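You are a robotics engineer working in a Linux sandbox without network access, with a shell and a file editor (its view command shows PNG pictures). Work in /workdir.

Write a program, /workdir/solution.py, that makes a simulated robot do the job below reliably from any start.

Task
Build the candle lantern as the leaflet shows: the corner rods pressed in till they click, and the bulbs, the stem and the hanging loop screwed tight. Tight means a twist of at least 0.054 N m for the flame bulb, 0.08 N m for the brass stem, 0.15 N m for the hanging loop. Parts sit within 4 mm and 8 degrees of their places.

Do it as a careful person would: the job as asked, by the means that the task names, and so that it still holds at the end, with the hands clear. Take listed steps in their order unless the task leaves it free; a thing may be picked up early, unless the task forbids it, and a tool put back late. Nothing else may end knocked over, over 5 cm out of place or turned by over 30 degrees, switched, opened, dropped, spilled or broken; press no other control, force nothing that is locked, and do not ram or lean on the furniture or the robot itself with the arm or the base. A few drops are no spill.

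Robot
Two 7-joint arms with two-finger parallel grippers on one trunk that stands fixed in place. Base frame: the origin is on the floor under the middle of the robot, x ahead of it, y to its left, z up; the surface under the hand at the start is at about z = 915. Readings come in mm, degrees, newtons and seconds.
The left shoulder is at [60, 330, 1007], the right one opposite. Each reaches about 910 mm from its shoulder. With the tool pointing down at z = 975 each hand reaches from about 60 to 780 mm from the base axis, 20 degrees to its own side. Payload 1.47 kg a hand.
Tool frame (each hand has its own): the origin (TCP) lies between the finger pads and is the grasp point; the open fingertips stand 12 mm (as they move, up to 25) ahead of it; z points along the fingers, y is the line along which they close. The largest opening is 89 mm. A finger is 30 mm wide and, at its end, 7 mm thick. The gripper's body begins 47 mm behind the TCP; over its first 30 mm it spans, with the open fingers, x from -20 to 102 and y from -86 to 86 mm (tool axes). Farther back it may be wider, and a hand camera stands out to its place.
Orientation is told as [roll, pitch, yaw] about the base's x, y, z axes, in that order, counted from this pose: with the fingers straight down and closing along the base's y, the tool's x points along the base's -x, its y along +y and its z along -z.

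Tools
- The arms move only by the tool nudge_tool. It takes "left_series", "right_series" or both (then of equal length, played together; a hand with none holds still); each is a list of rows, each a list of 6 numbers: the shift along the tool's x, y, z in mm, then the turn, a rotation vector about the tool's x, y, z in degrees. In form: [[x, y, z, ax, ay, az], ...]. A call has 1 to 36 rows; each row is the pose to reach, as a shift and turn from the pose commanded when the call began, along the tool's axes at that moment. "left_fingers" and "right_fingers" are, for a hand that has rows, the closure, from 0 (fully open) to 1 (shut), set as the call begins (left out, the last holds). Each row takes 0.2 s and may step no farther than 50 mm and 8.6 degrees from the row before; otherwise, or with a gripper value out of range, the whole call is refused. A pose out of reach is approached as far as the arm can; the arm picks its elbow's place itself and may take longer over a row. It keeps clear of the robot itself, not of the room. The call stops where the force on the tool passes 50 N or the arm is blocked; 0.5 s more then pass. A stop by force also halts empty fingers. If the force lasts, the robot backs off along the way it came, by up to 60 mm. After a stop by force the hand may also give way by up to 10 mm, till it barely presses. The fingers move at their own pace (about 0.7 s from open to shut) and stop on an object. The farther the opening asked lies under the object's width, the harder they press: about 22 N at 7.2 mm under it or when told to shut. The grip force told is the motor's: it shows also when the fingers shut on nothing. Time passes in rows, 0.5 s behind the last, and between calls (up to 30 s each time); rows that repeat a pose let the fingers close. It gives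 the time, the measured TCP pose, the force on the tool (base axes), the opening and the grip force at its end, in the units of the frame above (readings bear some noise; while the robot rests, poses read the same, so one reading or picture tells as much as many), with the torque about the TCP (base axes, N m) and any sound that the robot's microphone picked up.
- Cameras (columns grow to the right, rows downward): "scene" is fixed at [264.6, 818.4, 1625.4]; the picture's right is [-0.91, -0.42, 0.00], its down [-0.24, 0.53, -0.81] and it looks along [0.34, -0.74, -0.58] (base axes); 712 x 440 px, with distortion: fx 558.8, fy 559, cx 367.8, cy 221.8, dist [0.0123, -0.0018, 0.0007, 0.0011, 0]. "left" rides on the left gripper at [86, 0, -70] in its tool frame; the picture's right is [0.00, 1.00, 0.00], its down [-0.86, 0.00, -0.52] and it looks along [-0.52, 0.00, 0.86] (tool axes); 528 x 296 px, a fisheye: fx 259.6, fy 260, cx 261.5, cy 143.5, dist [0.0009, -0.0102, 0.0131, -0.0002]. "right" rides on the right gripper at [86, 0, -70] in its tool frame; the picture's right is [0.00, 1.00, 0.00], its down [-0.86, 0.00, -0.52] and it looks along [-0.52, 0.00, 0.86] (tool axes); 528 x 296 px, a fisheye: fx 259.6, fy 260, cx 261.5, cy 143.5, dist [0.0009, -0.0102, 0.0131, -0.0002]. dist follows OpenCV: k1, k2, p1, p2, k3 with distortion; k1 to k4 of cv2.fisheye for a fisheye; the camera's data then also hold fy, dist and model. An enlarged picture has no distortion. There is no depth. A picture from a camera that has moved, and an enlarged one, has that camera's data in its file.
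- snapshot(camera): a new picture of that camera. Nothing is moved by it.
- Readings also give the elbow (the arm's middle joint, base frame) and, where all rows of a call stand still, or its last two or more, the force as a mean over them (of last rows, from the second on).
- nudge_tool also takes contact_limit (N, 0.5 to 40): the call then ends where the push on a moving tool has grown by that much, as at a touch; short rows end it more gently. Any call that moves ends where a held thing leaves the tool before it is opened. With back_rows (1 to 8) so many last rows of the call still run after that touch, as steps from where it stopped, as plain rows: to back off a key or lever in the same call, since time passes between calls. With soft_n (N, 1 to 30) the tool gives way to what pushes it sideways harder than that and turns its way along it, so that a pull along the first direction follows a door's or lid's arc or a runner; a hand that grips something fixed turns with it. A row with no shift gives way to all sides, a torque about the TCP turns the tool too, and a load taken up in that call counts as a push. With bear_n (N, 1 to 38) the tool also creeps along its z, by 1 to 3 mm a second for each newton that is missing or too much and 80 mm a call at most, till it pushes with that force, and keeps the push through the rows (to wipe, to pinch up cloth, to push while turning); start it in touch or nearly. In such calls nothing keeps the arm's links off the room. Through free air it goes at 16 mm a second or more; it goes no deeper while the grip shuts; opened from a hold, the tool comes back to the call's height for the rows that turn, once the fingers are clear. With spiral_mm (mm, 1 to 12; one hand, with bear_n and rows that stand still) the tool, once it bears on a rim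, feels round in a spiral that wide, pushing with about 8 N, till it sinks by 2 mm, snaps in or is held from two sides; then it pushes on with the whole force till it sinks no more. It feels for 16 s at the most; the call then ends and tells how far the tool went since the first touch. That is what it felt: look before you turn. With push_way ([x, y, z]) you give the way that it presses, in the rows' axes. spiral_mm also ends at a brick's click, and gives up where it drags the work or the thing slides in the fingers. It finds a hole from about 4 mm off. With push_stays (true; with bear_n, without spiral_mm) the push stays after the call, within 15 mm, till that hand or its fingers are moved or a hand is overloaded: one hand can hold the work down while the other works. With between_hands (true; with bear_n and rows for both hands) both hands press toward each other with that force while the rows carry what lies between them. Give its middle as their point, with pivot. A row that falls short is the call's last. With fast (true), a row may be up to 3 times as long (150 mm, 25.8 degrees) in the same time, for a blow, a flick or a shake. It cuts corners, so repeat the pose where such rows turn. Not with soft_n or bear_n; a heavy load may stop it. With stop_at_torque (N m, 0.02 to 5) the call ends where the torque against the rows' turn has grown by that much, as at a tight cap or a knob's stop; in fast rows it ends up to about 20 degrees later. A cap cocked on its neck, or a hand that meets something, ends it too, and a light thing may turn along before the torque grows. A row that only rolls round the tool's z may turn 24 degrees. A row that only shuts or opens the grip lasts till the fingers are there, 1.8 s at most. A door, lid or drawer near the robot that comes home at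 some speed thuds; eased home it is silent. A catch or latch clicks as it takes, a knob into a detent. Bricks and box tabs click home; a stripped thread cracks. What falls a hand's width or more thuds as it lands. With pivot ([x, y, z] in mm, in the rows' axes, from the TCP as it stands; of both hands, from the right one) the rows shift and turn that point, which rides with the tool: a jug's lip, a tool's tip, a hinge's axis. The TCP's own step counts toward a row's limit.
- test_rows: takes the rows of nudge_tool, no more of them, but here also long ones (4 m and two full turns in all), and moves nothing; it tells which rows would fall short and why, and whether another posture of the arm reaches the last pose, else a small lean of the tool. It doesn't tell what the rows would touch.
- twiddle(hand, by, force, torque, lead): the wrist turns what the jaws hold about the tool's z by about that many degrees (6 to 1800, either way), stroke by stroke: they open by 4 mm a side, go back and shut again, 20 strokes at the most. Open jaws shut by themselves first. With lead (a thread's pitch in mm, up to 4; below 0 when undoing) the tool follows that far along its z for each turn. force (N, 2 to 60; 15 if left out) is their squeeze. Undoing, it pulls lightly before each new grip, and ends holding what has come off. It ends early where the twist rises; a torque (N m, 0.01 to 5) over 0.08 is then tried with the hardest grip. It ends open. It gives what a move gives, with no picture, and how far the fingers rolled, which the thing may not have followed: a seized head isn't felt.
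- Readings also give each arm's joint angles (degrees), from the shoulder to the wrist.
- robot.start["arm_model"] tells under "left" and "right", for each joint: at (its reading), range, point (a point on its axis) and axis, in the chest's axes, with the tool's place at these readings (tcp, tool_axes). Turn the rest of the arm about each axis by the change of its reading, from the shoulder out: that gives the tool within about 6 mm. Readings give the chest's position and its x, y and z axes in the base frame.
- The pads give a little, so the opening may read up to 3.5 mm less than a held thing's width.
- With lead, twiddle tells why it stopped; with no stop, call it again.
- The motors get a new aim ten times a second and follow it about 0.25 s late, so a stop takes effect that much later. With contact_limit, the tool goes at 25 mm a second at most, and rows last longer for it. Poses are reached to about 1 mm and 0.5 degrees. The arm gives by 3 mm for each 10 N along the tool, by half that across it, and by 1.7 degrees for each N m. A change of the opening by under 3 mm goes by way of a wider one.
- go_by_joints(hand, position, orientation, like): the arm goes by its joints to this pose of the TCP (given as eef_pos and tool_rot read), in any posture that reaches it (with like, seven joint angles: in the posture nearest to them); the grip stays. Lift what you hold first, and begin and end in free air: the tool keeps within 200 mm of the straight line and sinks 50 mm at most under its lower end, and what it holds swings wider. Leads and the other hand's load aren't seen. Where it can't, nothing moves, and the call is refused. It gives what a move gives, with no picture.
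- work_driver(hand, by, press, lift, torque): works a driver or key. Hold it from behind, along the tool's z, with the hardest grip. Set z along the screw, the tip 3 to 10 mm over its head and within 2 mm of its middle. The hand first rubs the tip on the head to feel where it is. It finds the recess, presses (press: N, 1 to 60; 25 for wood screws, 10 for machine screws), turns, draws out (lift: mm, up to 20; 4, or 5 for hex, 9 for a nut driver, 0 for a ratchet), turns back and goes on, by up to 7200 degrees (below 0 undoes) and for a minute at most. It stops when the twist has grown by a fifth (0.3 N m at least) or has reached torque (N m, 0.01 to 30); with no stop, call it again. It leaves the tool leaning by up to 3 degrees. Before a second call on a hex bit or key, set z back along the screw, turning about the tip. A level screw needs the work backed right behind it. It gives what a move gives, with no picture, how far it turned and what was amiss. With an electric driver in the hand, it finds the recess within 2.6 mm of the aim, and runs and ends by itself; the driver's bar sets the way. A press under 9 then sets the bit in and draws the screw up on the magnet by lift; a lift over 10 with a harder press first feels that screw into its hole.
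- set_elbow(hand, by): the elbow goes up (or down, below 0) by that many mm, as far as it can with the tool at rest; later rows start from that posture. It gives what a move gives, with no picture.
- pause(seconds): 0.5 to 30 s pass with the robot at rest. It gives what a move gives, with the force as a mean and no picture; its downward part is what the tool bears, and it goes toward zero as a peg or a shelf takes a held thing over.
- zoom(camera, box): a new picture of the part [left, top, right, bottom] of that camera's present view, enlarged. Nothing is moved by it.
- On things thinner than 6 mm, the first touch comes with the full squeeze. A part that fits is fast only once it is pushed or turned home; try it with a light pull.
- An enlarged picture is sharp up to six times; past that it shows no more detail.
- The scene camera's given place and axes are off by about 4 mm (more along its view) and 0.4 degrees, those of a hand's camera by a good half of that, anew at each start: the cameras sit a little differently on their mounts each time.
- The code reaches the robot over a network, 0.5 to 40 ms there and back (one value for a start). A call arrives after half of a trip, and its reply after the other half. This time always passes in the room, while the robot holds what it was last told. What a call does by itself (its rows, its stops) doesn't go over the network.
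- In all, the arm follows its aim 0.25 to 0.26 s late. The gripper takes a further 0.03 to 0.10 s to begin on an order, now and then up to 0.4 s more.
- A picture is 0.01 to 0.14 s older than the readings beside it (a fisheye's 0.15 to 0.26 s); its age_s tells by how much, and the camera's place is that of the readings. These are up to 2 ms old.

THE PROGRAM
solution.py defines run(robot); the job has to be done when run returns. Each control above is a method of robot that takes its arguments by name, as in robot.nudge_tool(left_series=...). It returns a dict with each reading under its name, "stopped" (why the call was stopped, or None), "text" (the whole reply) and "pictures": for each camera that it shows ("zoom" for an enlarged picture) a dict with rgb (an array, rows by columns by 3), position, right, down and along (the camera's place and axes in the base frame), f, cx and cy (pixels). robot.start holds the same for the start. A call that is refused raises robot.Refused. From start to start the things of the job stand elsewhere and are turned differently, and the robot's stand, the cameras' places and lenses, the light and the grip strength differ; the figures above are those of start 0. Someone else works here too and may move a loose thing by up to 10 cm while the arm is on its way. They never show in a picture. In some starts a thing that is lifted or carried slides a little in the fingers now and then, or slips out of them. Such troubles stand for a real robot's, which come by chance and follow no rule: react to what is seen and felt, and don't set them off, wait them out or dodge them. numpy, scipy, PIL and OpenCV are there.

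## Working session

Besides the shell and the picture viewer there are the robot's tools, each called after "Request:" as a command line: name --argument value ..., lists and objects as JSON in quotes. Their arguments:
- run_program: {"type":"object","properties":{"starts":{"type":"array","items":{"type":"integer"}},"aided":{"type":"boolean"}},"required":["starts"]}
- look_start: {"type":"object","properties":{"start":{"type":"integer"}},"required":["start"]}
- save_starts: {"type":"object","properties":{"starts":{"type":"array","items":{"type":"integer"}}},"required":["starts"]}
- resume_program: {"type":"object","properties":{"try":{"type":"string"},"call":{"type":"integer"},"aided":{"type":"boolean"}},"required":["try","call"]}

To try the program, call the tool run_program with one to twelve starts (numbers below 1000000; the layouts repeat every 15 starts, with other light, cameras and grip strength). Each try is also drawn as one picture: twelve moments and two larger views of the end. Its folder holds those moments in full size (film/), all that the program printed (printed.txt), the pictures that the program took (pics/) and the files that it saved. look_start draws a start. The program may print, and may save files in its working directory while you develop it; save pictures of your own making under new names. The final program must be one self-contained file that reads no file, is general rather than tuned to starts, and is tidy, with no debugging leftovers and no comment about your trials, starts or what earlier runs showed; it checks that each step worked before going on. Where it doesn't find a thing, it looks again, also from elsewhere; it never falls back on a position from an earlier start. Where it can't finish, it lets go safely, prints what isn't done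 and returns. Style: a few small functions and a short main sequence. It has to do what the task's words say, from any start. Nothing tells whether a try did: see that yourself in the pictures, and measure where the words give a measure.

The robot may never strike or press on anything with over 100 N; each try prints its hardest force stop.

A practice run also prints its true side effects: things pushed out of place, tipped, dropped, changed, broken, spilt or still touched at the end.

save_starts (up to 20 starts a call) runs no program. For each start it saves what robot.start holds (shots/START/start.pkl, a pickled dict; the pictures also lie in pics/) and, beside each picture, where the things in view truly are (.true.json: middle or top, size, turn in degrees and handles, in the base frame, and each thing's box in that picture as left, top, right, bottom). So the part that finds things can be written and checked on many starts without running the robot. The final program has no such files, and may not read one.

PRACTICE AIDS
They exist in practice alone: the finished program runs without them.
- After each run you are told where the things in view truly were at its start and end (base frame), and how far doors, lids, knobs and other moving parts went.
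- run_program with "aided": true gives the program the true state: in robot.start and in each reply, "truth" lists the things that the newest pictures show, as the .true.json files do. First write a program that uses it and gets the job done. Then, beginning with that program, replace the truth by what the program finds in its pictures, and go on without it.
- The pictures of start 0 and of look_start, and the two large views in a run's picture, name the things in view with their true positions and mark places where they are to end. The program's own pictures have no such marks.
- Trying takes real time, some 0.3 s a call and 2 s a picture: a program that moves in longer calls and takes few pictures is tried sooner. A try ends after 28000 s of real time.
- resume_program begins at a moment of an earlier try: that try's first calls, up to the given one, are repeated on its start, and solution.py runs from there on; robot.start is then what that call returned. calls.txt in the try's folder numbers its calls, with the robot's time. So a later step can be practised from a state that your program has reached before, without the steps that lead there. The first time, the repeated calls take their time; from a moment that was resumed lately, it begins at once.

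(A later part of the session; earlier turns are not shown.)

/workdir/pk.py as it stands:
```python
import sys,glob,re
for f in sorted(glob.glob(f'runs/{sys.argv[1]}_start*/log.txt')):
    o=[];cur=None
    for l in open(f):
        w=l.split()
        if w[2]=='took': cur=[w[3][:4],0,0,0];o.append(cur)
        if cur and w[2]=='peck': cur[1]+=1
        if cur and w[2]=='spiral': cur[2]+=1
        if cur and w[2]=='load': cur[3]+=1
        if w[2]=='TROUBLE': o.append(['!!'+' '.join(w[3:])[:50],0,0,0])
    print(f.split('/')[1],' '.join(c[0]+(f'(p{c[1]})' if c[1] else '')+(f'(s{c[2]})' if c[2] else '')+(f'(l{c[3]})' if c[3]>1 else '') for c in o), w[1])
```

Request:
run_program --starts '[120,121,122,123,124,125,126,127]'

```text
start 120: the program ran to its end; ended at 737 s after 441 calls; force stops 0; side effects: none; picture: runs/028_start120/film.png
truly, at the start (base frame, mm): lantern base middle [600.0, 50.0, 951.0], turned -171.0 degrees; brass spacer middle [586.0, 245.0, 926.0], turned 155.0 degrees; candle arm cross middle [676.0, 362.0, 945.0], turned 72.0 degrees; candle sleeve middle [344.0, 124.0, 937.0], turned -101.0 degrees; candle sleeve middle [754.0, -149.0, 937.0], turned 163.0 degrees; candle sleeve middle [324.0, -123.0, 937.0], turned 28.0 degrees; candle sleeve middle [534.0, -293.0, 937.0], turned -87.0 degrees; arched top frame middle [440.0, 296.0, 945.0], turned -89.0 degrees; brass rosette middle [385.0, 61.0, 919.0], turned 153.0 degrees; flame bulb middle [389.0, 66.0, 934.0], turned 35.0 degrees; corner rod middle [596.0, -131.0, 1004.0], turned -174.0 degrees; flame bulb middle [491.0, -214.0, 944.0], turned -177.0 degrees; corner rod middle [601.0, -180.0, 1004.0], turned -174.0 degrees; flame bulb middle [413.0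, -68.0, 944.0], turned -41.0 degrees; corner rod middle [606.0, -230.0, 1004.0], turned -174.0 degrees; flame bulb middle [469.0, 49.0, 944.0], turned -50.0 degrees
truly, at the end (base frame, mm): lantern base middle [534.0, 125.0, 951.0], turned 127.0 degrees; brass spacer middle [535.0, 126.0, 935.0], turned -108.0 degrees; candle arm cross middle [535.0, 125.0, 976.0], turned 37.0 degrees; candle sleeve middle [344.0, 124.0, 937.0], turned -101.0 degrees; candle sleeve middle [754.0, -149.0, 937.0], turned 163.0 degrees; candle sleeve middle [324.0, -123.0, 937.0], turned 28.0 degrees; candle sleeve middle [534.0, -293.0, 937.0], turned -87.0 degrees; arched top frame middle [440.0, 296.0, 945.0], turned -89.0 degrees; brass rosette middle [385.0, 61.0, 919.0], turned 153.0 degrees; flame bulb middle [389.0, 66.0, 934.0], turned 35.0 degrees; corner rod middle [596.0, -131.0, 1004.0], turned -174.0 degrees; flame bulb middle [491.0, -214.0, 944.0], turned -177.0 degrees; corner rod middle [601.0, -180.0, 1004.0], turned -174.0 degrees; flame bulb middle [413.0, -68.0, 944.0], turned -41.0 degrees; corner rod middle [606.0, -230.0, 1004.0], turned -174.0 degrees; flame bulb middle [469.0, 49.0, 944.0], turned -50.0 degrees
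Trying again: the cross slipped out of the fingers.
Trying again: the cross is not where it was.
Trying again: the cross is not where it was.
Trying again: the cross is not where it was.
Trying again: the cross is not where it was.
Trying again: the cross is not where it was.
Trying again: the cross is not where it was.
Gave up: the cross is not where it was. Not done: cross, sleeve, sleeve, sleeve, sleeve, bulb, bulb, bulb, bulb, rod, rod, rod, rod, stem, top frame, rosette, loop.

start 121: the program ran to its end; ended at 1362 s after 707 calls; force stops 0; side effects: none; picture: runs/028_start121/film.png
truly, at the start (base frame, mm): lantern base middle [616.0, 57.0, 951.0], turned 82.0 degrees; brass spacer middle [494.0, 198.0, 926.0], turned 133.0 degrees; candle arm cross middle [662.0, 321.0, 945.0], turned -59.0 degrees; candle sleeve middle [391.0, 33.0, 937.0], turned -101.0 degrees; candle sleeve middle [471.0, -57.0, 937.0], turned 62.0 degrees; candle sleeve middle [487.0, -128.0, 937.0], turned 65.0 degrees; candle sleeve middle [581.0, -360.0, 937.0], turned -158.0 degrees; arched top frame middle [433.0, 357.0, 945.0], turned 3.0 degrees; brass rosette middle [480.0, 30.0, 919.0], turned 2.0 degrees; flame bulb middle [390.0, -67.0, 944.0], turned 160.0 degrees; corner rod middle [697.0, -124.0, 1004.0], turned 178.0 degrees; flame bulb middle [338.0, -276.0, 944.0], turned -55.0 degrees; corner rod middle [696.0, -173.0, 1004.0], turned 178.0 degrees; flame bulb middle [507.0, -263.0, 944.0], turned -76.0 degrees; corner rod middle [695.0, -223.0, 1004.0], turned 178.0 degrees; flame bulb middle [489.0, -325.0, 944.0], turned -93.0 degrees
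truly, at the end (base frame, mm): lantern base middle [389.0, 136.0, 951.0], turned 93.0 degrees; brass spacer middle [389.0, 135.0, 935.0], turned 60.0 degrees; candle arm cross middle [390.0, 135.0, 976.0], turned -88.0 degrees; candle sleeve middle [391.0, 89.0, 983.0], turned -134.0 degrees; candle sleeve middle [388.0, 181.0, 983.0], turned 76.0 degrees; candle sleeve middle [435.0, 137.0, 983.0], turned 89.0 degrees; candle sleeve middle [344.0, 133.0, 983.0], turned -92.0 degrees; arched top frame middle [390.0, 135.0, 1111.0], turned 3.0 degrees; brass rosette middle [389.0, 136.0, 1145.0], turned -100.0 degrees; flame bulb middle [436.0, 137.0, 1024.0], turned -4.0 degrees; corner rod middle [452.0, 205.0, 1012.0], turned -120.0 degrees; flame bulb middle [392.0, 89.0, 1024.0], turned -141.0 degrees; corner rod middle [326.0, 67.0, 1012.0], turned -163.0 degrees; flame bulb middle [344.0, 133.0, 1024.0], turned 95.0 degrees; corner rod middle [320.0, 198.0, 1012.0], turned -178.0 degrees; flame bulb middle [388.0, 181.0, 1024.0], turned -132.0 degrees
The lantern is built.

start 122: the program ran to its end; ended at 1283 s after 655 calls; force stops 0; side effects: none; picture: runs/028_start122/film.png
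truly, at the start (base frame, mm): lantern base middle [519.0, 130.0, 951.0], turned -144.0 degrees; brass spacer middle [744.0, 132.0, 926.0], turned 3.0 degrees; candle arm cross middle [663.0, 366.0, 945.0], turned 106.0 degrees; candle sleeve middle [758.0, -232.0, 937.0], turned -38.0 degrees; candle sleeve middle [667.0, 16.0, 937.0], turned 95.0 degrees; candle sleeve middle [770.0, -67.0, 937.0], turned -154.0 degrees; candle sleeve middle [355.0, -178.0, 937.0], turned -127.0 degrees; arched top frame middle [464.0, 378.0, 945.0], turned -74.0 degrees; brass rosette middle [686.0, 168.0, 919.0], turned -82.0 degrees; flame bulb middle [369.0, 7.0, 944.0], turned -75.0 degrees; corner rod middle [646.0, -83.0, 1004.0], turned 168.0 degrees; flame bulb middle [326.0, 167.0, 944.0], turned 143.0 degrees; corner rod middle [635.0, -132.0, 1004.0], turned 168.0 degrees; flame bulb middle [330.0, -93.0, 944.0], turned -63.0 degrees; corner rod middle [625.0, -181.0, 1004.0], turned 168.0 degrees; flame bulb middle [502.0, -170.0, 944.0], turned 97.0 degrees
truly, at the end (base frame, mm): lantern base middle [520.0, 132.0, 951.0], turned -145.0 degrees; brass spacer middle [520.0, 131.0, 935.0], turned -3.0 degrees; candle arm cross middle [520.0, 133.0, 976.0], turned 35.0 degrees; candle sleeve middle [546.0, 96.0, 983.0], turned -2.0 degrees; candle sleeve middle [493.0, 170.0, 983.0], turned 101.0 degrees; candle sleeve middle [557.0, 159.0, 983.0], turned -113.0 degrees; candle sleeve middle [482.0, 106.0, 983.0], turned -91.0 degrees; arched top frame middle [520.0, 132.0, 1111.0], turned -145.0 degrees; brass rosette middle [519.0, 132.0, 1145.0], turned -29.0 degrees; flame bulb middle [546.0, 95.0, 1024.0], turned 130.0 degrees; corner rod middle [536.0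, 224.0, 1012.0], turned -173.0 degrees; flame bulb middle [482.0, 106.0, 1024.0], turned -50.0 degrees; corner rod middle [612.0, 116.0, 1012.0], turned 171.0 degrees; flame bulb middle [493.0, 170.0, 1024.0], turned -133.0 degrees; corner rod middle [504.0, 40.0, 1012.0], turned 154.0 degrees; flame bulb middle [557.0, 159.0, 1024.0], turned 3.0 degrees
The lantern is built.

start 123: the program ran to its end; ended at 1375 s after 643 calls; force stops 0; side effects: none; picture: runs/028_start123/film.png
truly, at the start (base frame, mm): lantern base middle [654.0, -26.0, 951.0], turned 67.0 degrees; brass spacer middle [506.0, 0.0, 926.0], turned 11.0 degrees; candle arm cross middle [664.0, 307.0, 945.0], turned -131.0 degrees; candle sleeve middle [698.0, -260.0, 937.0], turned -114.0 degrees; candle sleeve middle [403.0, -69.0, 937.0], turned -74.0 degrees; candle sleeve middle [520.0, -183.0, 937.0], turned 13.0 degrees; candle sleeve middle [331.0, -244.0, 937.0], turned -7.0 degrees; arched top frame middle [455.0, 290.0, 945.0], turned -99.0 degrees; brass rosette middle [518.0, -83.0, 919.0], turned 173.0 degrees; flame bulb middle [336.0, -364.0, 926.0], turned -79.0 degrees; corner rod middle [592.0, -205.0, 1004.0], turned 180.0 degrees; flame bulb middle [513.0, -264.0, 944.0], turned 168.0 degrees; corner rod middle [592.0, -255.0, 1004.0], turned 180.0 degrees; flame bulb middle [501.0, -369.0, 944.0], turned -60.0 degrees; corner rod middle [592.0, -305.0, 1004.0], turned 180.0 degrees; flame bulb middle [368.0, -162.0, 944.0], turned -81.0 degrees
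truly, at the end (base frame, mm): lantern base middle [435.0, 75.0, 951.0], turned 31.0 degrees; brass spacer middle [435.0, 74.0, 935.0], turned 9.0 degrees; candle arm cross middle [435.0, 74.0, 976.0], turned -149.0 degrees; candle sleeve middle [459.0, 35.0, 983.0], turned -57.0 degrees; candle sleeve middle [474.0, 98.0, 983.0], turned -59.0 degrees; candle sleeve middle [411.0, 113.0, 983.0], turned 47.0 degrees; candle sleeve middle [396.0, 51.0, 983.0], turned 28.0 degrees; arched top frame middle [436.0, 75.0, 1111.0], turned -149.0 degrees; brass rosette middle [436.0, 74.0, 1145.0], turned -168.0 degrees; flame bulb middle [396.0, 51.0, 1024.0], turned -28.0 degrees; corner rod middle [413.0, -16.0, 1012.0], turned 163.0 degrees; flame bulb middle [474.0, 98.0, 1024.0], turned 168.0 degrees; corner rod middle [345.0, 97.0, 1012.0], turned 171.0 degrees; flame bulb middle [459.0, 35.0, 1024.0], turned -144.0 degrees; corner rod middle [526.0, 52.0, 1012.0], turned 166.0 degrees; flame bulb middle [411.0, 114.0, 1024.0], turned 118.0 degrees
Trying again: no hand can take the bulb to its place.
The lantern is built.

start 124: the program ran to its end; ended at 1213 s after 564 calls; force stops 0; side effects: none; picture: runs/028_start124/film.png
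truly, at the start (base frame, mm): lantern base middle [522.0, 114.0, 951.0], turned 168.0 degrees; brass spacer middle [604.0, 253.0, 926.0], turned -86.0 degrees; candle arm cross middle [614.0, 398.0, 945.0], turned -88.0 degrees; candle sleeve middle [482.0, 259.0, 937.0], turned -160.0 degrees; candle sleeve middle [346.0, -27.0, 937.0], turned -31.0 degrees; candle sleeve middle [371.0, 95.0, 937.0], turned -177.0 degrees; candle sleeve middle [754.0, -180.0, 937.0], turned -163.0 degrees; arched top frame middle [420.0, 412.0, 945.0], turned -140.0 degrees; brass rosette middle [332.0, 218.0, 919.0], turned 140.0 degrees; flame bulb middle [713.0, 78.0, 944.0], turned -175.0 degrees; corner rod middle [631.0, -53.0, 1004.0], turned 180.0 degrees; flame bulb middle [305.0, 97.0, 944.0], turned 147.0 degrees; corner rod middle [630.0, -103.0, 1004.0], turned 180.0 degrees; flame bulb middle [324.0, -113.0, 944.0], turned 94.0 degrees; corner rod middle [630.0, -153.0, 1004.0], turned 180.0 degrees; flame bulb middle [529.0, -105.0, 944.0], turned 23.0 degrees
truly, at the end (base frame, mm): lantern base middle [523.0, 114.0, 951.0], turned 168.0 degrees; brass spacer middle [523.0, 114.0, 935.0], turned 9.0 degrees; candle arm cross middle [523.0, 113.0, 976.0], turned 168.0 degrees; candle sleeve middle [512.0, 68.0, 983.0], turned 176.0 degrees; candle sleeve middle [477.0, 123.0, 983.0], turned -4.0 degrees; candle sleeve middle [567.0, 104.0, 983.0], turned -166.0 degrees; candle sleeve middle [532.0, 158.0, 983.0], turned -125.0 degrees; arched top frame middle [523.0, 113.0, 1111.0], turned 168.0 degrees; brass rosette middle [523.0, 113.0, 1145.0], turned 133.0 degrees; flame bulb middle [532.0, 158.0, 1024.0], turned -129.0 degrees; corner rod middle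 [601.0, 165.0, 1012.0], turned -160.0 degrees; flame bulb middle [513.0, 68.0, 1024.0], turned -41.0 degrees; corner rod middle [472.0, 192.0, 1012.0], turned -176.0 degrees; flame bulb middle [568.0, 104.0, 1024.0], turned -45.0 degrees; corner rod middle [573.0, 35.0, 1012.0], turned 153.0 degrees; flame bulb middle [477.0, 123.0, 1024.0], turned -123.0 degrees
The lantern is built.

start 125: the program ran to its end; ended at 1237 s after 601 calls; force stops 0; side effects: none; picture: runs/028_start125/film.png
truly, at the start (base frame, mm): lantern base middle [530.0, 119.0, 951.0], turned -89.0 degrees; brass spacer middle [669.0, 151.0, 926.0], turned 139.0 degrees; candle arm cross middle [670.0, 373.0, 945.0], turned 10.0 degrees; candle sleeve middle [390.0, -265.0, 937.0], turned -44.0 degrees; candle sleeve middle [482.0, -118.0, 937.0], turned 132.0 degrees; candle sleeve middle [704.0, 42.0, 937.0], turned 100.0 degrees; candle sleeve middle [328.0, -197.0, 937.0], turned -96.0 degrees; arched top frame middle [501.0, 368.0, 945.0], turned 93.0 degrees; brass rosette middle [362.0, 188.0, 919.0], turned 143.0 degrees; flame bulb middle [385.0, 251.0, 944.0], turned -154.0 degrees; corner rod middle [599.0, -36.0, 1004.0], turned -171.0 degrees; flame bulb middle [532.0, -224.0, 944.0], turned -25.0 degrees; corner rod middle [607.0, -85.0, 1004.0], turned -171.0 degrees; flame bulb middle [418.0, 14.0, 944.0], turned -64.0 degrees; corner rod middle [615.0, -135.0, 1004.0], turned -171.0 degrees; flame bulb middle [328.0, -6.0, 944.0], turned -101.0 degrees
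truly, at the end (base frame, mm): lantern base middle [530.0, 119.0, 951.0], turned -89.0 degrees; brass spacer middle [530.0, 119.0, 935.0], turned 158.0 degrees; candle arm cross middle [530.0, 119.0, 976.0], turned 1.0 degrees; candle sleeve middle [485.0, 119.0, 983.0], turned -1.0 degrees; candle sleeve middle [530.0, 165.0, 983.0], turned 118.0 degrees; candle sleeve middle [576.0, 119.0, 983.0], turned 100.0 degrees; candle sleeve middle [530.0, 73.0, 983.0], turned -65.0 degrees; arched top frame middle [530.0, 118.0, 1111.0], turned 91.0 degrees; brass rosette middle [531.0, 118.0, 1145.0], turned 173.0 degrees; flame bulb middle [530.0, 165.0, 1024.0], turned 69.0 degrees; corner rod middle [595.0, 186.0, 1012.0], turned -153.0 degrees; flame bulb middle [484.0, 119.0, 1024.0], turned -125.0 degrees; corner rod middle [597.0, 54.0, 1012.0], turned 166.0 degrees; flame bulb middle [576.0, 120.0, 1024.0], turned -154.0 degrees; corner rod middle [463.0, 184.0, 1012.0], turned -176.0 degrees; flame bulb middle [531.0, 73.0, 1024.0], turned 97.0 degrees
The lantern is built.

start 126: the program ran to its end; ended at 1598 s after 766 calls; force stops 0; side effects: none; picture: runs/028_start126/film.png
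truly, at the start (base frame, mm): lantern base middle [542.0, 41.0, 951.0], turned -89.0 degrees; brass spacer middle [693.0, -35.0, 926.0], turned 93.0 degrees; candle arm cross middle [631.0, 358.0, 945.0], turned 170.0 degrees; candle sleeve middle [582.0, -79.0, 937.0], turned 35.0 degrees; candle sleeve middle [753.0, -11.0, 937.0], turned -5.0 degrees; candle sleeve middle [510.0, -197.0, 937.0], turned 96.0 degrees; candle sleeve middle [583.0, -204.0, 937.0], turned -136.0 degrees; arched top frame middle [435.0, 288.0, 945.0], turned 167.0 degrees; brass rosette middle [397.0, 156.0, 919.0], turned 178.0 degrees; flame bulb middle [478.0, 184.0, 926.0], turned 97.0 degrees; corner rod middle [652.0, -151.0, 1004.0], turned -179.0 degrees; flame bulb middle [296.0, 62.0, 944.0], turned -143.0 degrees; corner rod middle [652.0, -201.0, 1004.0], turned -179.0 degrees; flame bulb middle [535.0, -88.0, 944.0], turned 179.0 degrees; corner rod middle [653.0, -251.0, 1004.0], turned -179.0 degrees; flame bulb middle [583.0, -289.0, 944.0], turned -143.0 degrees
truly, at the end (base frame, mm): lantern base middle [485.0, 35.0, 951.0], turned -88.0 degrees; brass spacer middle [485.0, 35.0, 935.0], turned -112.0 degrees; candle arm cross middle [485.0, 35.0, 976.0], turned -180.0 degrees; candle sleeve middle [485.0, 80.0, 983.0], turned 55.0 degrees; candle sleeve middle [530.0, 35.0, 983.0], turned 6.0 degrees; candle sleeve middle [439.0, 35.0, 983.0], turned 120.0 degrees; candle sleeve middle [485.0, -11.0, 983.0], turned 107.0 degrees; arched top frame middle [485.0, 35.0, 1111.0], turned -179.0 degrees; brass rosette middle [485.0, 35.0, 1145.0], turned -154.0 degrees; flame bulb middle [531.0, 35.0, 1024.0], turned 133.0 degrees; corner rod middle [549.0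, 103.0, 1012.0], turned -146.0 degrees; flame bulb middle [485.0, -11.0, 1024.0], turned 8.0 degrees; corner rod middle [417.0, 99.0, 1012.0], turned 174.0 degrees; flame bulb middle [485.0, 81.0, 1024.0], turned 21.0 degrees; corner rod middle [421.0, -33.0, 1012.0], turned 165.0 degrees; flame bulb middle [439.0, 35.0, 1024.0], turned -69.0 degrees
Trying again: the rosette is not where it was.
Trying again: no hand can take the bulb to its place.
Trying again: no hand can take the bulb to its place.
Trying again: no hand can take the bulb to its place.
Trying again: no hand can take the bulb to its place.
Trying again: no hand can take the bulb to its place.
Trying again: no hand can take the bulb to its place.
The lantern is built.

start 127: the program ran to its end; ended at 1344 s after 687 calls; force stops 0; side effects: none; picture: runs/028_start127/film.png
truly, at the start (base frame, mm): lantern base middle [622.0, 30.0, 951.0], turned -80.0 degrees; brass spacer middle [343.0, 177.0, 926.0], turned -87.0 degrees; candle arm cross middle [681.0, 252.0, 945.0], turned -162.0 degrees; candle sleeve middle [540.0, -357.0, 937.0], turned 35.0 degrees; candle sleeve middle [423.0, -11.0, 937.0], turned -160.0 degrees; candle sleeve middle [492.0, -132.0, 937.0], turned -10.0 degrees; candle sleeve middle [457.0, -360.0, 937.0], turned -24.0 degrees; arched top frame middle [450.0, 349.0, 945.0], turned 163.0 degrees; brass rosette middle [453.0, 140.0, 919.0], turned -94.0 degrees; flame bulb middle [340.0, -149.0, 944.0], turned -43.0 degrees; corner rod middle [640.0, -125.0, 1004.0], turned 180.0 degrees; flame bulb middle [544.0, -97.0, 944.0], turned 19.0 degrees; corner rod middle [640.0, -175.0, 1004.0], turned 180.0 degrees; flame bulb middle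 [354.0, -47.0, 944.0], turned 165.0 degrees; corner rod middle [640.0, -225.0, 1004.0], turned 180.0 degrees; flame bulb middle [721.0, -260.0, 944.0], turned 81.0 degrees
truly, at the end (base frame, mm): lantern base middle [510.0, 40.0, 951.0], turned -161.0 degrees; brass spacer middle [511.0, 40.0, 935.0], turned -48.0 degrees; candle arm cross middle [510.0, 40.0, 976.0], turned 107.0 degrees; candle sleeve middle [467.0, 27.0, 983.0], turned 92.0 degrees; candle sleeve middle [524.0, -4.0, 983.0], turned -143.0 degrees; candle sleeve middle [554.0, 54.0, 983.0], turned 7.0 degrees; candle sleeve middle [497.0, 84.0, 983.0], turned 22.0 degrees; arched top frame middle [510.0, 39.0, 1111.0], turned 19.0 degrees; brass rosette middle [510.0, 40.0, 1145.0], turned -75.0 degrees; flame bulb middle [524.0, -4.0, 1024.0], turned 126.0 degrees; corner rod middle [551.0, 124.0, 1012.0], turned -129.0 degrees; flame bulb middle [466.0, 26.0, 1024.0], turned 175.0 degrees; corner rod middle [594.0, -1.0, 1012.0], turned 157.0 degrees; flame bulb middle [497.0, 84.0, 1024.0], turned -73.0 degrees; corner rod middle [426.0, 81.0, 1012.0], turned 169.0 degrees; flame bulb middle [554.0, 53.0, 1024.0], turned -68.0 degrees
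Trying again: the left hand was stopped on its way: stopped in row 7 (left hand): the held thing left the tool; the commanded pose is now the measured one.
Trying again: the top frame is not where it was.
The lantern is built.
```

```bash
cd /workdir; sed -n '/plan cross/,$p' runs/028_start120/log.txt | cut -c1-260 | head -40; grep -n "left the tool\|slipp" runs/028_start120/trace.txt | cut -c1-600 | head
```

```text
92 173s plan cross 28.8 left 0 0 <676.5,362.2,0.0 y-17.4 l0.0>
94 179s locate cross <676.7,362.2,0.0 y-17.4 l0.0> 0.84 [0.18 0.04]
97 184s  at grasp 0.1 [0.5 -0.2 -0.8]
98 185s took cross left 0 o 26.1 g 20.2 [-0.15 -0.28 42.7]
102 189s load cross [0.03 -0.01 -5.25 0.11 0.15 0.03] 0.8 <533.1,126.8,86.9 y-53.3 l0.2>
102 189s host base <535.2,124.0,0.0 y-53.4 l0.0> 0.78 [2.43 0.02 -0.01] local [0 0] 0
106 193s    ! nudge_tool stopped in row 1 (left hand): the held thing left the tool; the commanded pose is now the measured one
107 194s    ! nudge_tool stopped in row 1 (left hand): the held thing left the tool; the commanded pose is now the measured one
108 197s  down [0.03 0 5.45] [-0.1 0.5 0.5]
108 197s TROUBLE the cross slipped out of the fingers
109 198s room cross 28.8 277.1
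109 198s plan cross 28.8 left 0 0 <676.7,362.2,0.0 y-17.4 l0.0>
111 201s locate cross <665.0,371.1,0.0 y-7.7 l0.0> 0.04 [-11.7 8.88]
111 201s TROUBLE the cross is not where it was
120 216s large cross 0 0 None
161 274s large cross 0.32 0.32 <534.2,129.8,0.0 y36.2 l0.0>
161 274s room cross 28.8 277.1
161 274s plan cross 28.4 left 90 0 <676.7,362.2,0.0 y-17.4 l0.0>
164 287s locate cross <667.9,349.8,0.0 y-8.2 l0.0> 0.03 [-8.78 -12.5]
164 287s TROUBLE the cross is not where it was
171 298s large cross 0 0 None
208 352s large cross 0.26 0.32 <581.1,119.6,0.0 y-10.1 l0.0>
208 352s room cross 28.8 277.1
208 352s plan cross 28.1 left 270 0 <676.7,362.2,0.0 y-17.4 l0.0>
211 368s locate cross <685.7,375.9,0.0 y-9.1 l0.0> 0.04 [9.02 13.7]
211 368s TROUBLE the cross is not where it was
220 385s large cross 0 0 None
263 445s large cross 0.29 0.31 <533.4,130.6,0.0 y35.6 l0.0>
263 445s room cross 28.8 277.1
263 445s plan cross 21.2 left 180 -36 <676.7,362.2,0.0 y-17.4 l0.0>
266 460s locate cross <682.5,366.1,0.0 y-13.8 l0.0> 0.08 [5.85 3.87]
266 460s TROUBLE the cross is not where it was
277 476s large cross 0 0 None
320 536s large cross 0.29 0.31 <534.5,113.9,0.0 y-46.7 l0.0>
320 536s room cross 28.8 277.1
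320 536s plan cross 20.4 left 0 45 <676.7,362.2,0.0 y-17.4 l0.0>
325 551s locate cross <688.9,372.6,0.0 y-21.9 l0.0> 0.03 [12.2 10.4]
325 551s TROUBLE the cross is not where it was
334 566s large cross 0 0 None
375 624s large cross 0.28 0.29 <540.5,109.0,0.0 y-45.6 l0.0>
106:106 193.4 nudge_tool left rows=1 {} p=[535.6, 124.4, 1039.1] r=[0.1, -0.4, 126.4] F=[0.5, 1.2, 0.2] M=[-0.02, 0.01, 0.0] o=16.8 g=0.1 J=[14.0, 8.1, 10.3, 95.3, -1.6, 77.1, -29.0] stopped in row 1 (left hand): the held thing left the tool; the commanded pose is now the measured one
107:107 194.1 nudge_tool left rows=1 {} p=[535.5, 124.5, 1039.0] r=[0.1, -0.4, 126.4] F=[1.4, 0.1, -0.4] M=[0.02, -0.02, 0.01] o=16.8 g=0.0 J=[14.0, 8.1, 10.3, 95.3, -1.6, 77.1, -29.0] stopped in row 1 (left hand): the held thing left the tool; the commanded pose is now the measured one
```

```bash
cd /workdir; grep -n "small\|inspect\|room\|plan bulb\|TROUBLE\|set down\|plan rosette\|locate rosette" runs/028_start126/log.txt | cut -c1-330; echo; grep -n "small\|inspect\|room\|plan bulb\|TROUBLE\|set down\|plan rosette\|locate rosette" runs/028_start123/log.txt | cut -c1-330; python3 pk.py 028
```

```text
9:45 77s small [[spacer 1.64 693 -35 0] [rosette 1.64 397 156 0] [bulb 1.53 583 -289 0] [sleeve 1.48 583 -203 0] [sleeve 1.46 509 -197 0] [loop 1.46 351 -188 0] [sleeve 1.41 583 -79 0] [bulb 1.4 536 -89 0] [bulb 1.4 297 62 0] [sleeve 1.24 754 -9 0] [bulb 1.21 479 184 96] [bulb 1.02 583 -203 0] [bulb 0.96 504 -28 96] [bulb 0.95 5
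10:49 114s inspect bulb <449.7,180.7,12.3 y177.7 l96.1> 0.78
15:60 131s set down base <484.8,35.1,0.9 y1.4 l0.4> [-0.4 -0.1 -10.9]
17:63 134s room rosette 25.6 152.1
18:63 134s plan rosette 32.7 left 330 0 <397.5,155.7,0.0 y1.3 l0.0>
19:65 140s locate rosette <383.2,144.1,0.0 y1.9 l0.0> 0.05 [-14.2 -11.6]
20:65 140s TROUBLE the rosette is not where it was
21:72 153s small [[rosette 1.48 310 128 0]]
22:72 153s room rosette 30.2 199.8
23:72 153s room loop 29.1 260.4
24:72 153s room spacer 29.2 222.1
34:92 191s room cross 28.8 357
67:159 292s room sleeve 23.2 275.2
76:178 314s room bulb -1 157.8
77:178 314s plan bulb 31.4 right 60 0 <296.7,62.2,0.0 y1.2 l0.0>
89:204 423s room bulb -1 157.4
90:204 423s plan bulb 30.4 left 315 0 <535.6,-88.6,0.0 y-2.5 l0.0>
102:233 536s room bulb -1 158.2
103:233 536s plan bulb 26.3 right 150 -6 <582.8,-289.2,0.0 y-0.6 l0.0>
115:260 649s room bulb -1 157
116:260 649s plan bulb -1 None 0 0 None
117:260 649s TROUBLE no hand can take the bulb to its place
118:272 674s small [[bulb 1.38 478 184 96]]
119:280 690s inspect bulb <449.8,180.6,12.5 y-172.6 l96.5> 0.79
120:280 690s room bulb -1 156.8
121:280 690s plan bulb -1 None 0 0 None
122:280 690s TROUBLE no hand can take the bulb to its place
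123:293 716s small [[bulb 1.37 478 184 96]]
124:301 731s inspect bulb <449.6,180.8,12.7 y-169.9 l96.6> 0.82
125:301 731s room bulb -1 156.9
126:301 731s plan bulb -1 None 0 0 None
127:301 731s TROUBLE no hand can take the bulb to its place
128:314 757s small [[bulb 1.37 478 184 96]]
129:322 773s inspect bulb <449.5,180.6,12.3 y-173.2 l96.1> 0.8
130:322 773s room bulb -1 156.9
131:322 773s plan bulb -1 None 0 0 None
132:322 773s TROUBLE no hand can take the bulb to its place
133:335 800s small [[bulb 1.38 478 184 96]]
134:343 816s inspect bulb <449.6,180.7,12.6 y-170.4 l96.5> 0.81
135:343 816s room bulb -1 156.9
136:343 816s plan bulb -1 None 0 0 None
137:343 816s TROUBLE no hand can take the bulb to its place
138:356 842s small [[bulb 1.39 478 184 96]]
139:364 858s inspect bulb <449.5,180.8,12.7 y-170.9 l96.5> 0.83
140:364 858s room bulb -1 156.9
141:364 858s plan bulb -1 None 0 0 None
142:364 858s TROUBLE no hand can take the bulb to its place
143:377 884s small [[bulb 1.37 478 184 96]]
144:385 900s inspect bulb <449.8,180.8,12.9 y-168.9 l96.7> 0.8
149:398 918s set down top frame <435.2,295.1,-0.1 y31.9 l0.0> [-1 0.2 -2.1]
151:401 921s room bulb 16.9 156.8
152:401 921s plan bulb 19 left 0.59 60 <449.8,180.8,12.9 y-168.9 l96.7>
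156:418 946s set down bulb <517.6,363.0,13.0 y145.5 l96.3> [0.5 -0.5 -0.4]
158:421 949s plan bulb 19.7 left -179.4 -40 <517.7,363.2,14.1 y145.0 l96.7>
173:457 1062s room rosette 30.2 201.3
174:457 1062s room loop 29.1 259.7
199:512 1140s room rod 27.8 255.9
208:528 1162s room stem 31.4 426.3
222:556 1299s room top frame 31.8 264.6
231:577 1328s room rosette 30.2 201.4
232:577 1328s plan rosette 30.1 left 285 0 <310.1,127.6,0.0 y-2.0 l0.0>
233:581 1335s locate rosette <309.6,127.0,0.0 y-4.7 l0.0> 0.84 [-0.57 -0.66]
241:598 1354s room loop 29.9 260.5

9:45 77s small [[spacer 1.7 508 -1 0] [rosette 1.6 519 -85 0] [loop 1.57 532 106 0] [bulb 1.55 501 -370 0] [bulb 1.55 511 -263 0] [sleeve 1.54 520 -183 0] [sleeve 1.5 403 -68 0] [bulb 1.5 368 -161 0] [sleeve 1.45 329 -243 0] [sleeve 1.35 698 -259 0] [bulb 1.34 335 -364 96] [bulb 1.1 403 -67 0] [bulb 1 520 -182 0] [rosette 1 508 
10:50 117s inspect bulb <364.1,-361.2,11.8 y5.6 l96.1> 0.75
15:62 139s set down base <435.6,75.4,0.9 y-59.1 l0.2> [-1.8 -2.5 -0.2]
17:65 143s room rosette 27.2 184.5
18:65 143s room loop -1 102.7
23:77 166s set down loop <529.7,395.2,-0.1 y-27.6 l0.0> [-0.5 0.7 0.5]
25:80 169s room spacer 28.8 109
34:96 191s room cross 28.6 326.8
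68:170 295s room sleeve 29.8 427.4
77:187 318s room bulb -1 454.2
78:187 318s plan bulb 30.6 right 225 0 <511.5,-263.2,0.0 y0.4 l0.0>
90:214 435s room bulb -1 453.8
91:214 435s plan bulb 30.4 left 315 0 <367.8,-160.8,0.0 y-1.9 l0.0>
103:246 552s room bulb -1 451.9
104:246 552s plan bulb 30.3 right 315 0 <501.5,-369.6,0.0 y0.2 l0.0>
116:271 658s room bulb -1 454
117:271 658s plan bulb -1 None 0 0 None
118:271 658s TROUBLE no hand can take the bulb to its place
119:278 676s small [[bulb 1.39 335 -364 96] [bulb 0.7 344 -366 0]]
120:282 688s inspect bulb <364.1,-361.3,11.7 y11.6 l95.7> 0.74
121:282 688s room bulb 15.4 454.1
122:282 688s plan bulb 18 right -179.3 -75 <364.1,-361.3,11.7 y11.6 l95.7>
126:293 713s set down bulb <352.9,-279.0,12.0 y-77.5 l95.8> [-0.3 -0.6 0.5]
128:296 715s plan bulb 20.6 left -179.3 -40 <354.5,-280.2,13.9 y-78.0 l95.7>
147:335 833s room rosette 27.2 182.1
148:335 833s room loop 29.5 334.7
173:394 909s room rod 27.7 462.9
182:415 937s room stem 31.8 510.9
196:445 1076s room top frame 32.1 213.4
206:463 1104s room rosette 27.2 180.9
207:463 1104s plan rosette 27.2 right 30 6 <519.3,-84.7,0.0 y-0.5 l0.0>
208:466 1114s locate rosette <519.0,-82.9,0.0 y-2.7 l0.0> 0.89 [-0.36 1.77]
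215:484 1133s room loop 30.2 333.5
028_start120 base spac cros !!the cross slipped out of the fingers !!the cross is not where it was !!the cross is not where it was !!the cross is not where it was !!the cross is not where it was !!the cross is not where it was !!the cross is not where it was !!the cross is not where it was 733s
028_start121 base rose spac cros slee slee(s1) slee slee bulb bulb bulb bulb rod rod rod rod stem top rose loop(p4) 1358s
028_start122 loop spac cros slee slee slee slee bulb bulb bulb bulb rod rod rod rod stem top rose loop 1278s
028_start123 base loop spac cros slee slee slee slee bulb bulb bulb !!no hand can take the bulb to its place bulb bulb rod rod rod rod stem top rose loop 1371s
028_start124 loop spac cros slee slee slee slee bulb bulb bulb bulb rod rod rod rod stem(p1) top rose loop 1207s
028_start125 spac cros slee slee slee slee bulb bulb bulb bulb rod rod rod rod stem top rose(s1) loop 1230s
028_start126 base !!the rosette is not where it was spac cros slee slee slee slee bulb bulb bulb !!no hand can take the bulb to its place !!no hand can take the bulb to its place !!no hand can take the bulb to its place !!no hand can take the bulb to its place !!no hand can take the bulb to its place !!no hand can take the bulb to its place top bulb bulb rod rod rod rod stem top rose loop 1590s
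028_start127 base rose loop spac cros slee slee slee slee bulb bulb bulb bulb rod rod rod rod stem top !!the left hand was stopped on its way: stopped in r !!the top frame is not where it was top rose loop 1339s
```

```bash
cd /workdir; cat dbg.py | head -60; cat mock.py | head -70; grep -H -B4 "left the tool" runs/*/log.txt | grep -v "at grasp\|locate\|room" | cut -c1-200 | tail -70
```

```text
import os,time,pickle
import numpy as np,cv2
STATE={'n':0,'t':0,'bench':None}
def fmt(v):
    if isinstance(v,np.ndarray) and v.ndim==0: v=float(v)
    if isinstance(v,np.ndarray) and v.shape==(4,4):
        return f"<{v[0,3]:.1f},{v[1,3]:.1f},{v[2,3]-915:.1f} y{np.degrees(np.arctan2(v[1,0],v[0,0])):.1f} l{np.degrees(np.arccos(np.clip(v[2,2],-1,1))):.1f}>"
    if isinstance(v,(np.ndarray,list,tuple)): return '['+' '.join(fmt(x) for x in v)+']'
    if isinstance(v,(float,np.floating)): return f'{v:.2f}'.rstrip('0').rstrip('.') if abs(v)<10 else f'{v:.1f}'.rstrip('0').rstrip('.')
    return str(v)
def log(*a,show=None):
    open('log.txt','a').write(f"{STATE['n']} {STATE['t']:.0f}s "+' '.join(fmt(x) for x in a)+'\n')
    if show:
        pic=show[0];im=pic.image.clip(0,255).astype(np.uint8)
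        for (sh,po),col in zip(show[1],[(0,255,0),(255,0,255),(0,200,255)]*9):
            P,_=sh.outline(po,pic.eye,300+int(3*sh.radius));P=P[pic.shows(P,[o for o in (show[2] if len(show)>2 else []) if tuple(o)[0] is not sh])]
            for u in pic.project(P): cv2.circle(im,tuple((u*16).astype(int)),8,col,-1,cv2.LINE_AA,4)
        cv2.imwrite(f"o{STATE['n']:03d}_{a[0].strip()}.jpg",im[...,::-1])
def trace(bench,name,args,r):
    STATE['n']+=1;STATE['t']=bench.reading['time'];STATE['bench']=bench
    x=' | '.join(l for l in r['text'].split('\n') if not l.startswith(('left_','right_','chest','time','left joints','right joints','stops so far')) and l.strip())
    x=x.replace("the force on the tool changed by as much as was asked; the commanded pose now lies on the row's line, as far along as the tool got",'touch')
    s=args.get('hand') or args.get('camera') or ('left' if 'left_series' in args else 'right' if 'right_series' in args else bench.at_work.side)
    R=bench.reading
    if s in('left','right'):
        open('trace.txt','a').write(f"{STATE['n']} {R['time']} {name} {s} rows={len(args.get(s+'_series',[]))} {({k:v for k,v in args.items() if 'series' not in k})} p={R[s+'_eef_pos']} r={R[s+'_tool_rot']} F={R[s+'_ft_force']} M={R[s+'_moment']} o={R[s+'_opening']} g={R[s+'_grip_force']} J={R[s+'_joint angles']} {x if name!='zoom' else ''}\n")
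    if name not in('zoom','set_elbow') and x and not x.endswith('touch'): log('   !',name,x[:260])
    if name=='zoom':
        h=[h for h in bench.hands if h.side==s]
        if h: pickle.dump((STATE['n'],s,h[0].pose,h[0].opening,h[0].camera,r.get('truth'),h[0].load and (h[0].load.shape.name,h[0].load.pose),[(t.shape.name,t.pose) for t in bench.things]),open('zooms.pkl','ab'))
import sys,pickle,time,json,glob,os
import numpy as np
import solution as S
from solution import *
import dbg
OUT=[]
def log(*a,**k):
    if a[0] in('plan','TROUBLE','room','set down','tight') and a[0] in SHOW: OUT.append(' '.join(dbg.fmt(x) for x in a))
SHOW=('plan','TROUBLE','room','set down')
S.log=log;S.trace=lambda *a:None
class Robot:
    class Refused(Exception):pass
    def __init__(s,n):
        s.start=pickle.load(open(f'shots/{n}/start.pkl','rb'));s.r=dict(s.start);s.b=None;s.n=0
    def nudge_tool(s,**k):
        side='left' if 'left_series' in k else 'right';h=s.b.hands[side=='right'];rows=k[side+'_series'];assert 0<len(rows)<=36
        prev=np.eye(4)
        for r in rows:
            p=frame(r[:3],r[3:]);d=twist(inv(prev)@p);prev=p
            assert norm(d[:3])<=50 and (norm(d[3:])<=8.6 or (norm(d[3:5])<.1 and norm(d[3:])<24)),(d,)
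        p=h.pose@p;stop=None
        if 'contact_limit' in k: p=shift(z={'gauge':9,'lower':4}.get(sys._getframe(5).f_code.co_name,2))@p
        if h.slack(p)<-3: OUT.append(f'REACH {h.slack(p):.0f} {side} {dbg.fmt(p)} '+'<'.join(sys._getframe(i).f_code.co_name for i in range(3,7)))
        s.r[side+'_eef_pos']=p[:3,3];s.r[side+'_tool_rot']=Rotation.from_matrix(p[:3,:3]*(-1,1,-1)).as_euler('xyz',degrees=True);s.r[side+'_joint angles']=[0]*7
        if side+'_fingers' in k:
            o=np.interp(k[side+'_fingers'],(0,.4,.65,.85,1),(89,52.7,31.2,12.7,0));f=sys._getframe(4).f_code.co_name if len(rows)==2 else ''
            g=sys._getframe(4).f_locals
            if f=='close_on': s.r[side+'_opening']=g['grasp'].width;s.r[side+'_grip_force']=22
            else: s.r[side+'_opening']=max(o,6);s.r[side+'_grip_force']=0
        if 'stop_at_torque' in k:
            s.n+=1;stop='torque' if s.n>8 else None
        s.r['stopped']=stop;s.r['text']='heard: snap';return s.r
    def zoom(s,**k): return dict(s.r,pictures={'zoom':dict(s.start['pictures']['left'],rgb=np.zeros((4,4,3)))})
    def twiddle(s,**k): return dict(s.r,text=f"fingers rolled: {k['by']-200}\nstopped: the twist at the wrist rose to the torque asked for")
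    def pause(s,**k): return dict(s.r,left_moment=[0,0,.3],right_moment=[0,0,.3])
S.fit=lambda shape,pose,*a,**k:(pose,.9);S.pin_down=S.fit;S.snap=lambda shape,poses,*a,**k:poses[0]
SH={v.name:v for v in vars(S).values() if isinstance(v,Shape)}
def stock(bench):
    bench.robot.b=bench;h=open(f'runs/{RUN}/zooms.pkl','rb')
    while len((z:=pickle.load(h))[7])<23: pass
    T=[Thing(SH[n],p) for n,p in z[7]];bench.fixtures=[t for t in T if t.shape not in GRASPS];bench.loose=[t for t in T if t.shape in GRASPS]
S.take_stock=stock
for RUN in sys.argv[1:]:
    N=int(RUN.split('start')[1]);OUT.clear();t=time.time();run(Robot(N%15));print('==',N,round(time.time()-t),'s')
    print('; '.join(o.replace('plan ','').split(' <')[0] if o.startswith('plan') else o for o in OUT if not o.startswith('room')))
runs/024_start56/log.txt-971 1525s   twist -0 <466.9,140.5,280.6 y-85.5 l179.6> 32.4 [-0.3 0.8 0.4]
runs/024_start56/log.txt-980 1534s   twist 0.02 <467.5,140.4,280.6 y-105.4 l179.5> 32.4 [-3.6 2.4 -0.6]
runs/024_start56/log.txt-989 1543s   twist 0.02 <467.6,140.2,280.5 y-125.7 l179.5> 32.4 [-2.7 4 0]
runs/024_start56/log.txt-998 1552s   twist -0.01 <467.4,140.3,280.5 y-145.5 l179.6> 32.4 [-0.4 0.3 1.5]
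runs/024_start56/log.txt:1002 1559s    ! nudge_tool stopped in row 7 (left hand): the held thing left the tool; the commanded pose is now the measured one
runs/024_start56/log.txt:1002 1559s stroke stopped in row 7 (left hand): the held thing left the tool;  225 <467.8,140.3,278.8 y14.0 l179.8> [1.4 0.6 -0.4] [0 -0.02 0]
--
runs/025_start64/log.txt-75 142s took cross left 0 o 26 g 26.5 [-0.21 -0.56 42.7]
runs/025_start64/log.txt-76 143s TROUBLE the cross slipped out of the fingers
runs/025_start64/log.txt:77 144s    ! nudge_tool stopped in row 2 (left hand): the held thing left the tool; the commanded pose is now the measured one
--
runs/028_start120/log.txt-98 185s took cross left 0 o 26.1 g 20.2 [-0.15 -0.28 42.7]
runs/028_start120/log.txt-102 189s load cross [0.03 -0.01 -5.25 0.11 0.15 0.03] 0.8 <533.1,126.8,86.9 y-53.3 l0.2>
runs/028_start120/log.txt-102 189s host base <535.2,124.0,0.0 y-53.4 l0.0> 0.78 [2.43 0.02 -0.01] local [0 0] 0
runs/028_start120/log.txt:106 193s    ! nudge_tool stopped in row 1 (left hand): the held thing left the tool; the commanded pose is now the measured one
runs/028_start120/log.txt:107 194s    ! nudge_tool stopped in row 1 (left hand): the held thing left the tool; the commanded pose is now the measured one
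--
runs/028_start127/log.txt-471 1018s plan top frame 31.7 left 0 0 <449.8,347.8,0.0 y-16.7 l0.0>
runs/028_start127/log.txt-480 1028s took top frame left 0 o 28 g 24.4 [-0.45 -0.69 78.4]
runs/028_start127/log.txt:482 1031s    ! nudge_tool stopped in row 7 (left hand): the held thing left the tool; the commanded pose is now the measured one
runs/028_start127/log.txt:482 1031s TROUBLE the left hand was stopped on its way: stopped in row 7 (left hand): the held thing left the tool; the commanded pose is now the measured one
```

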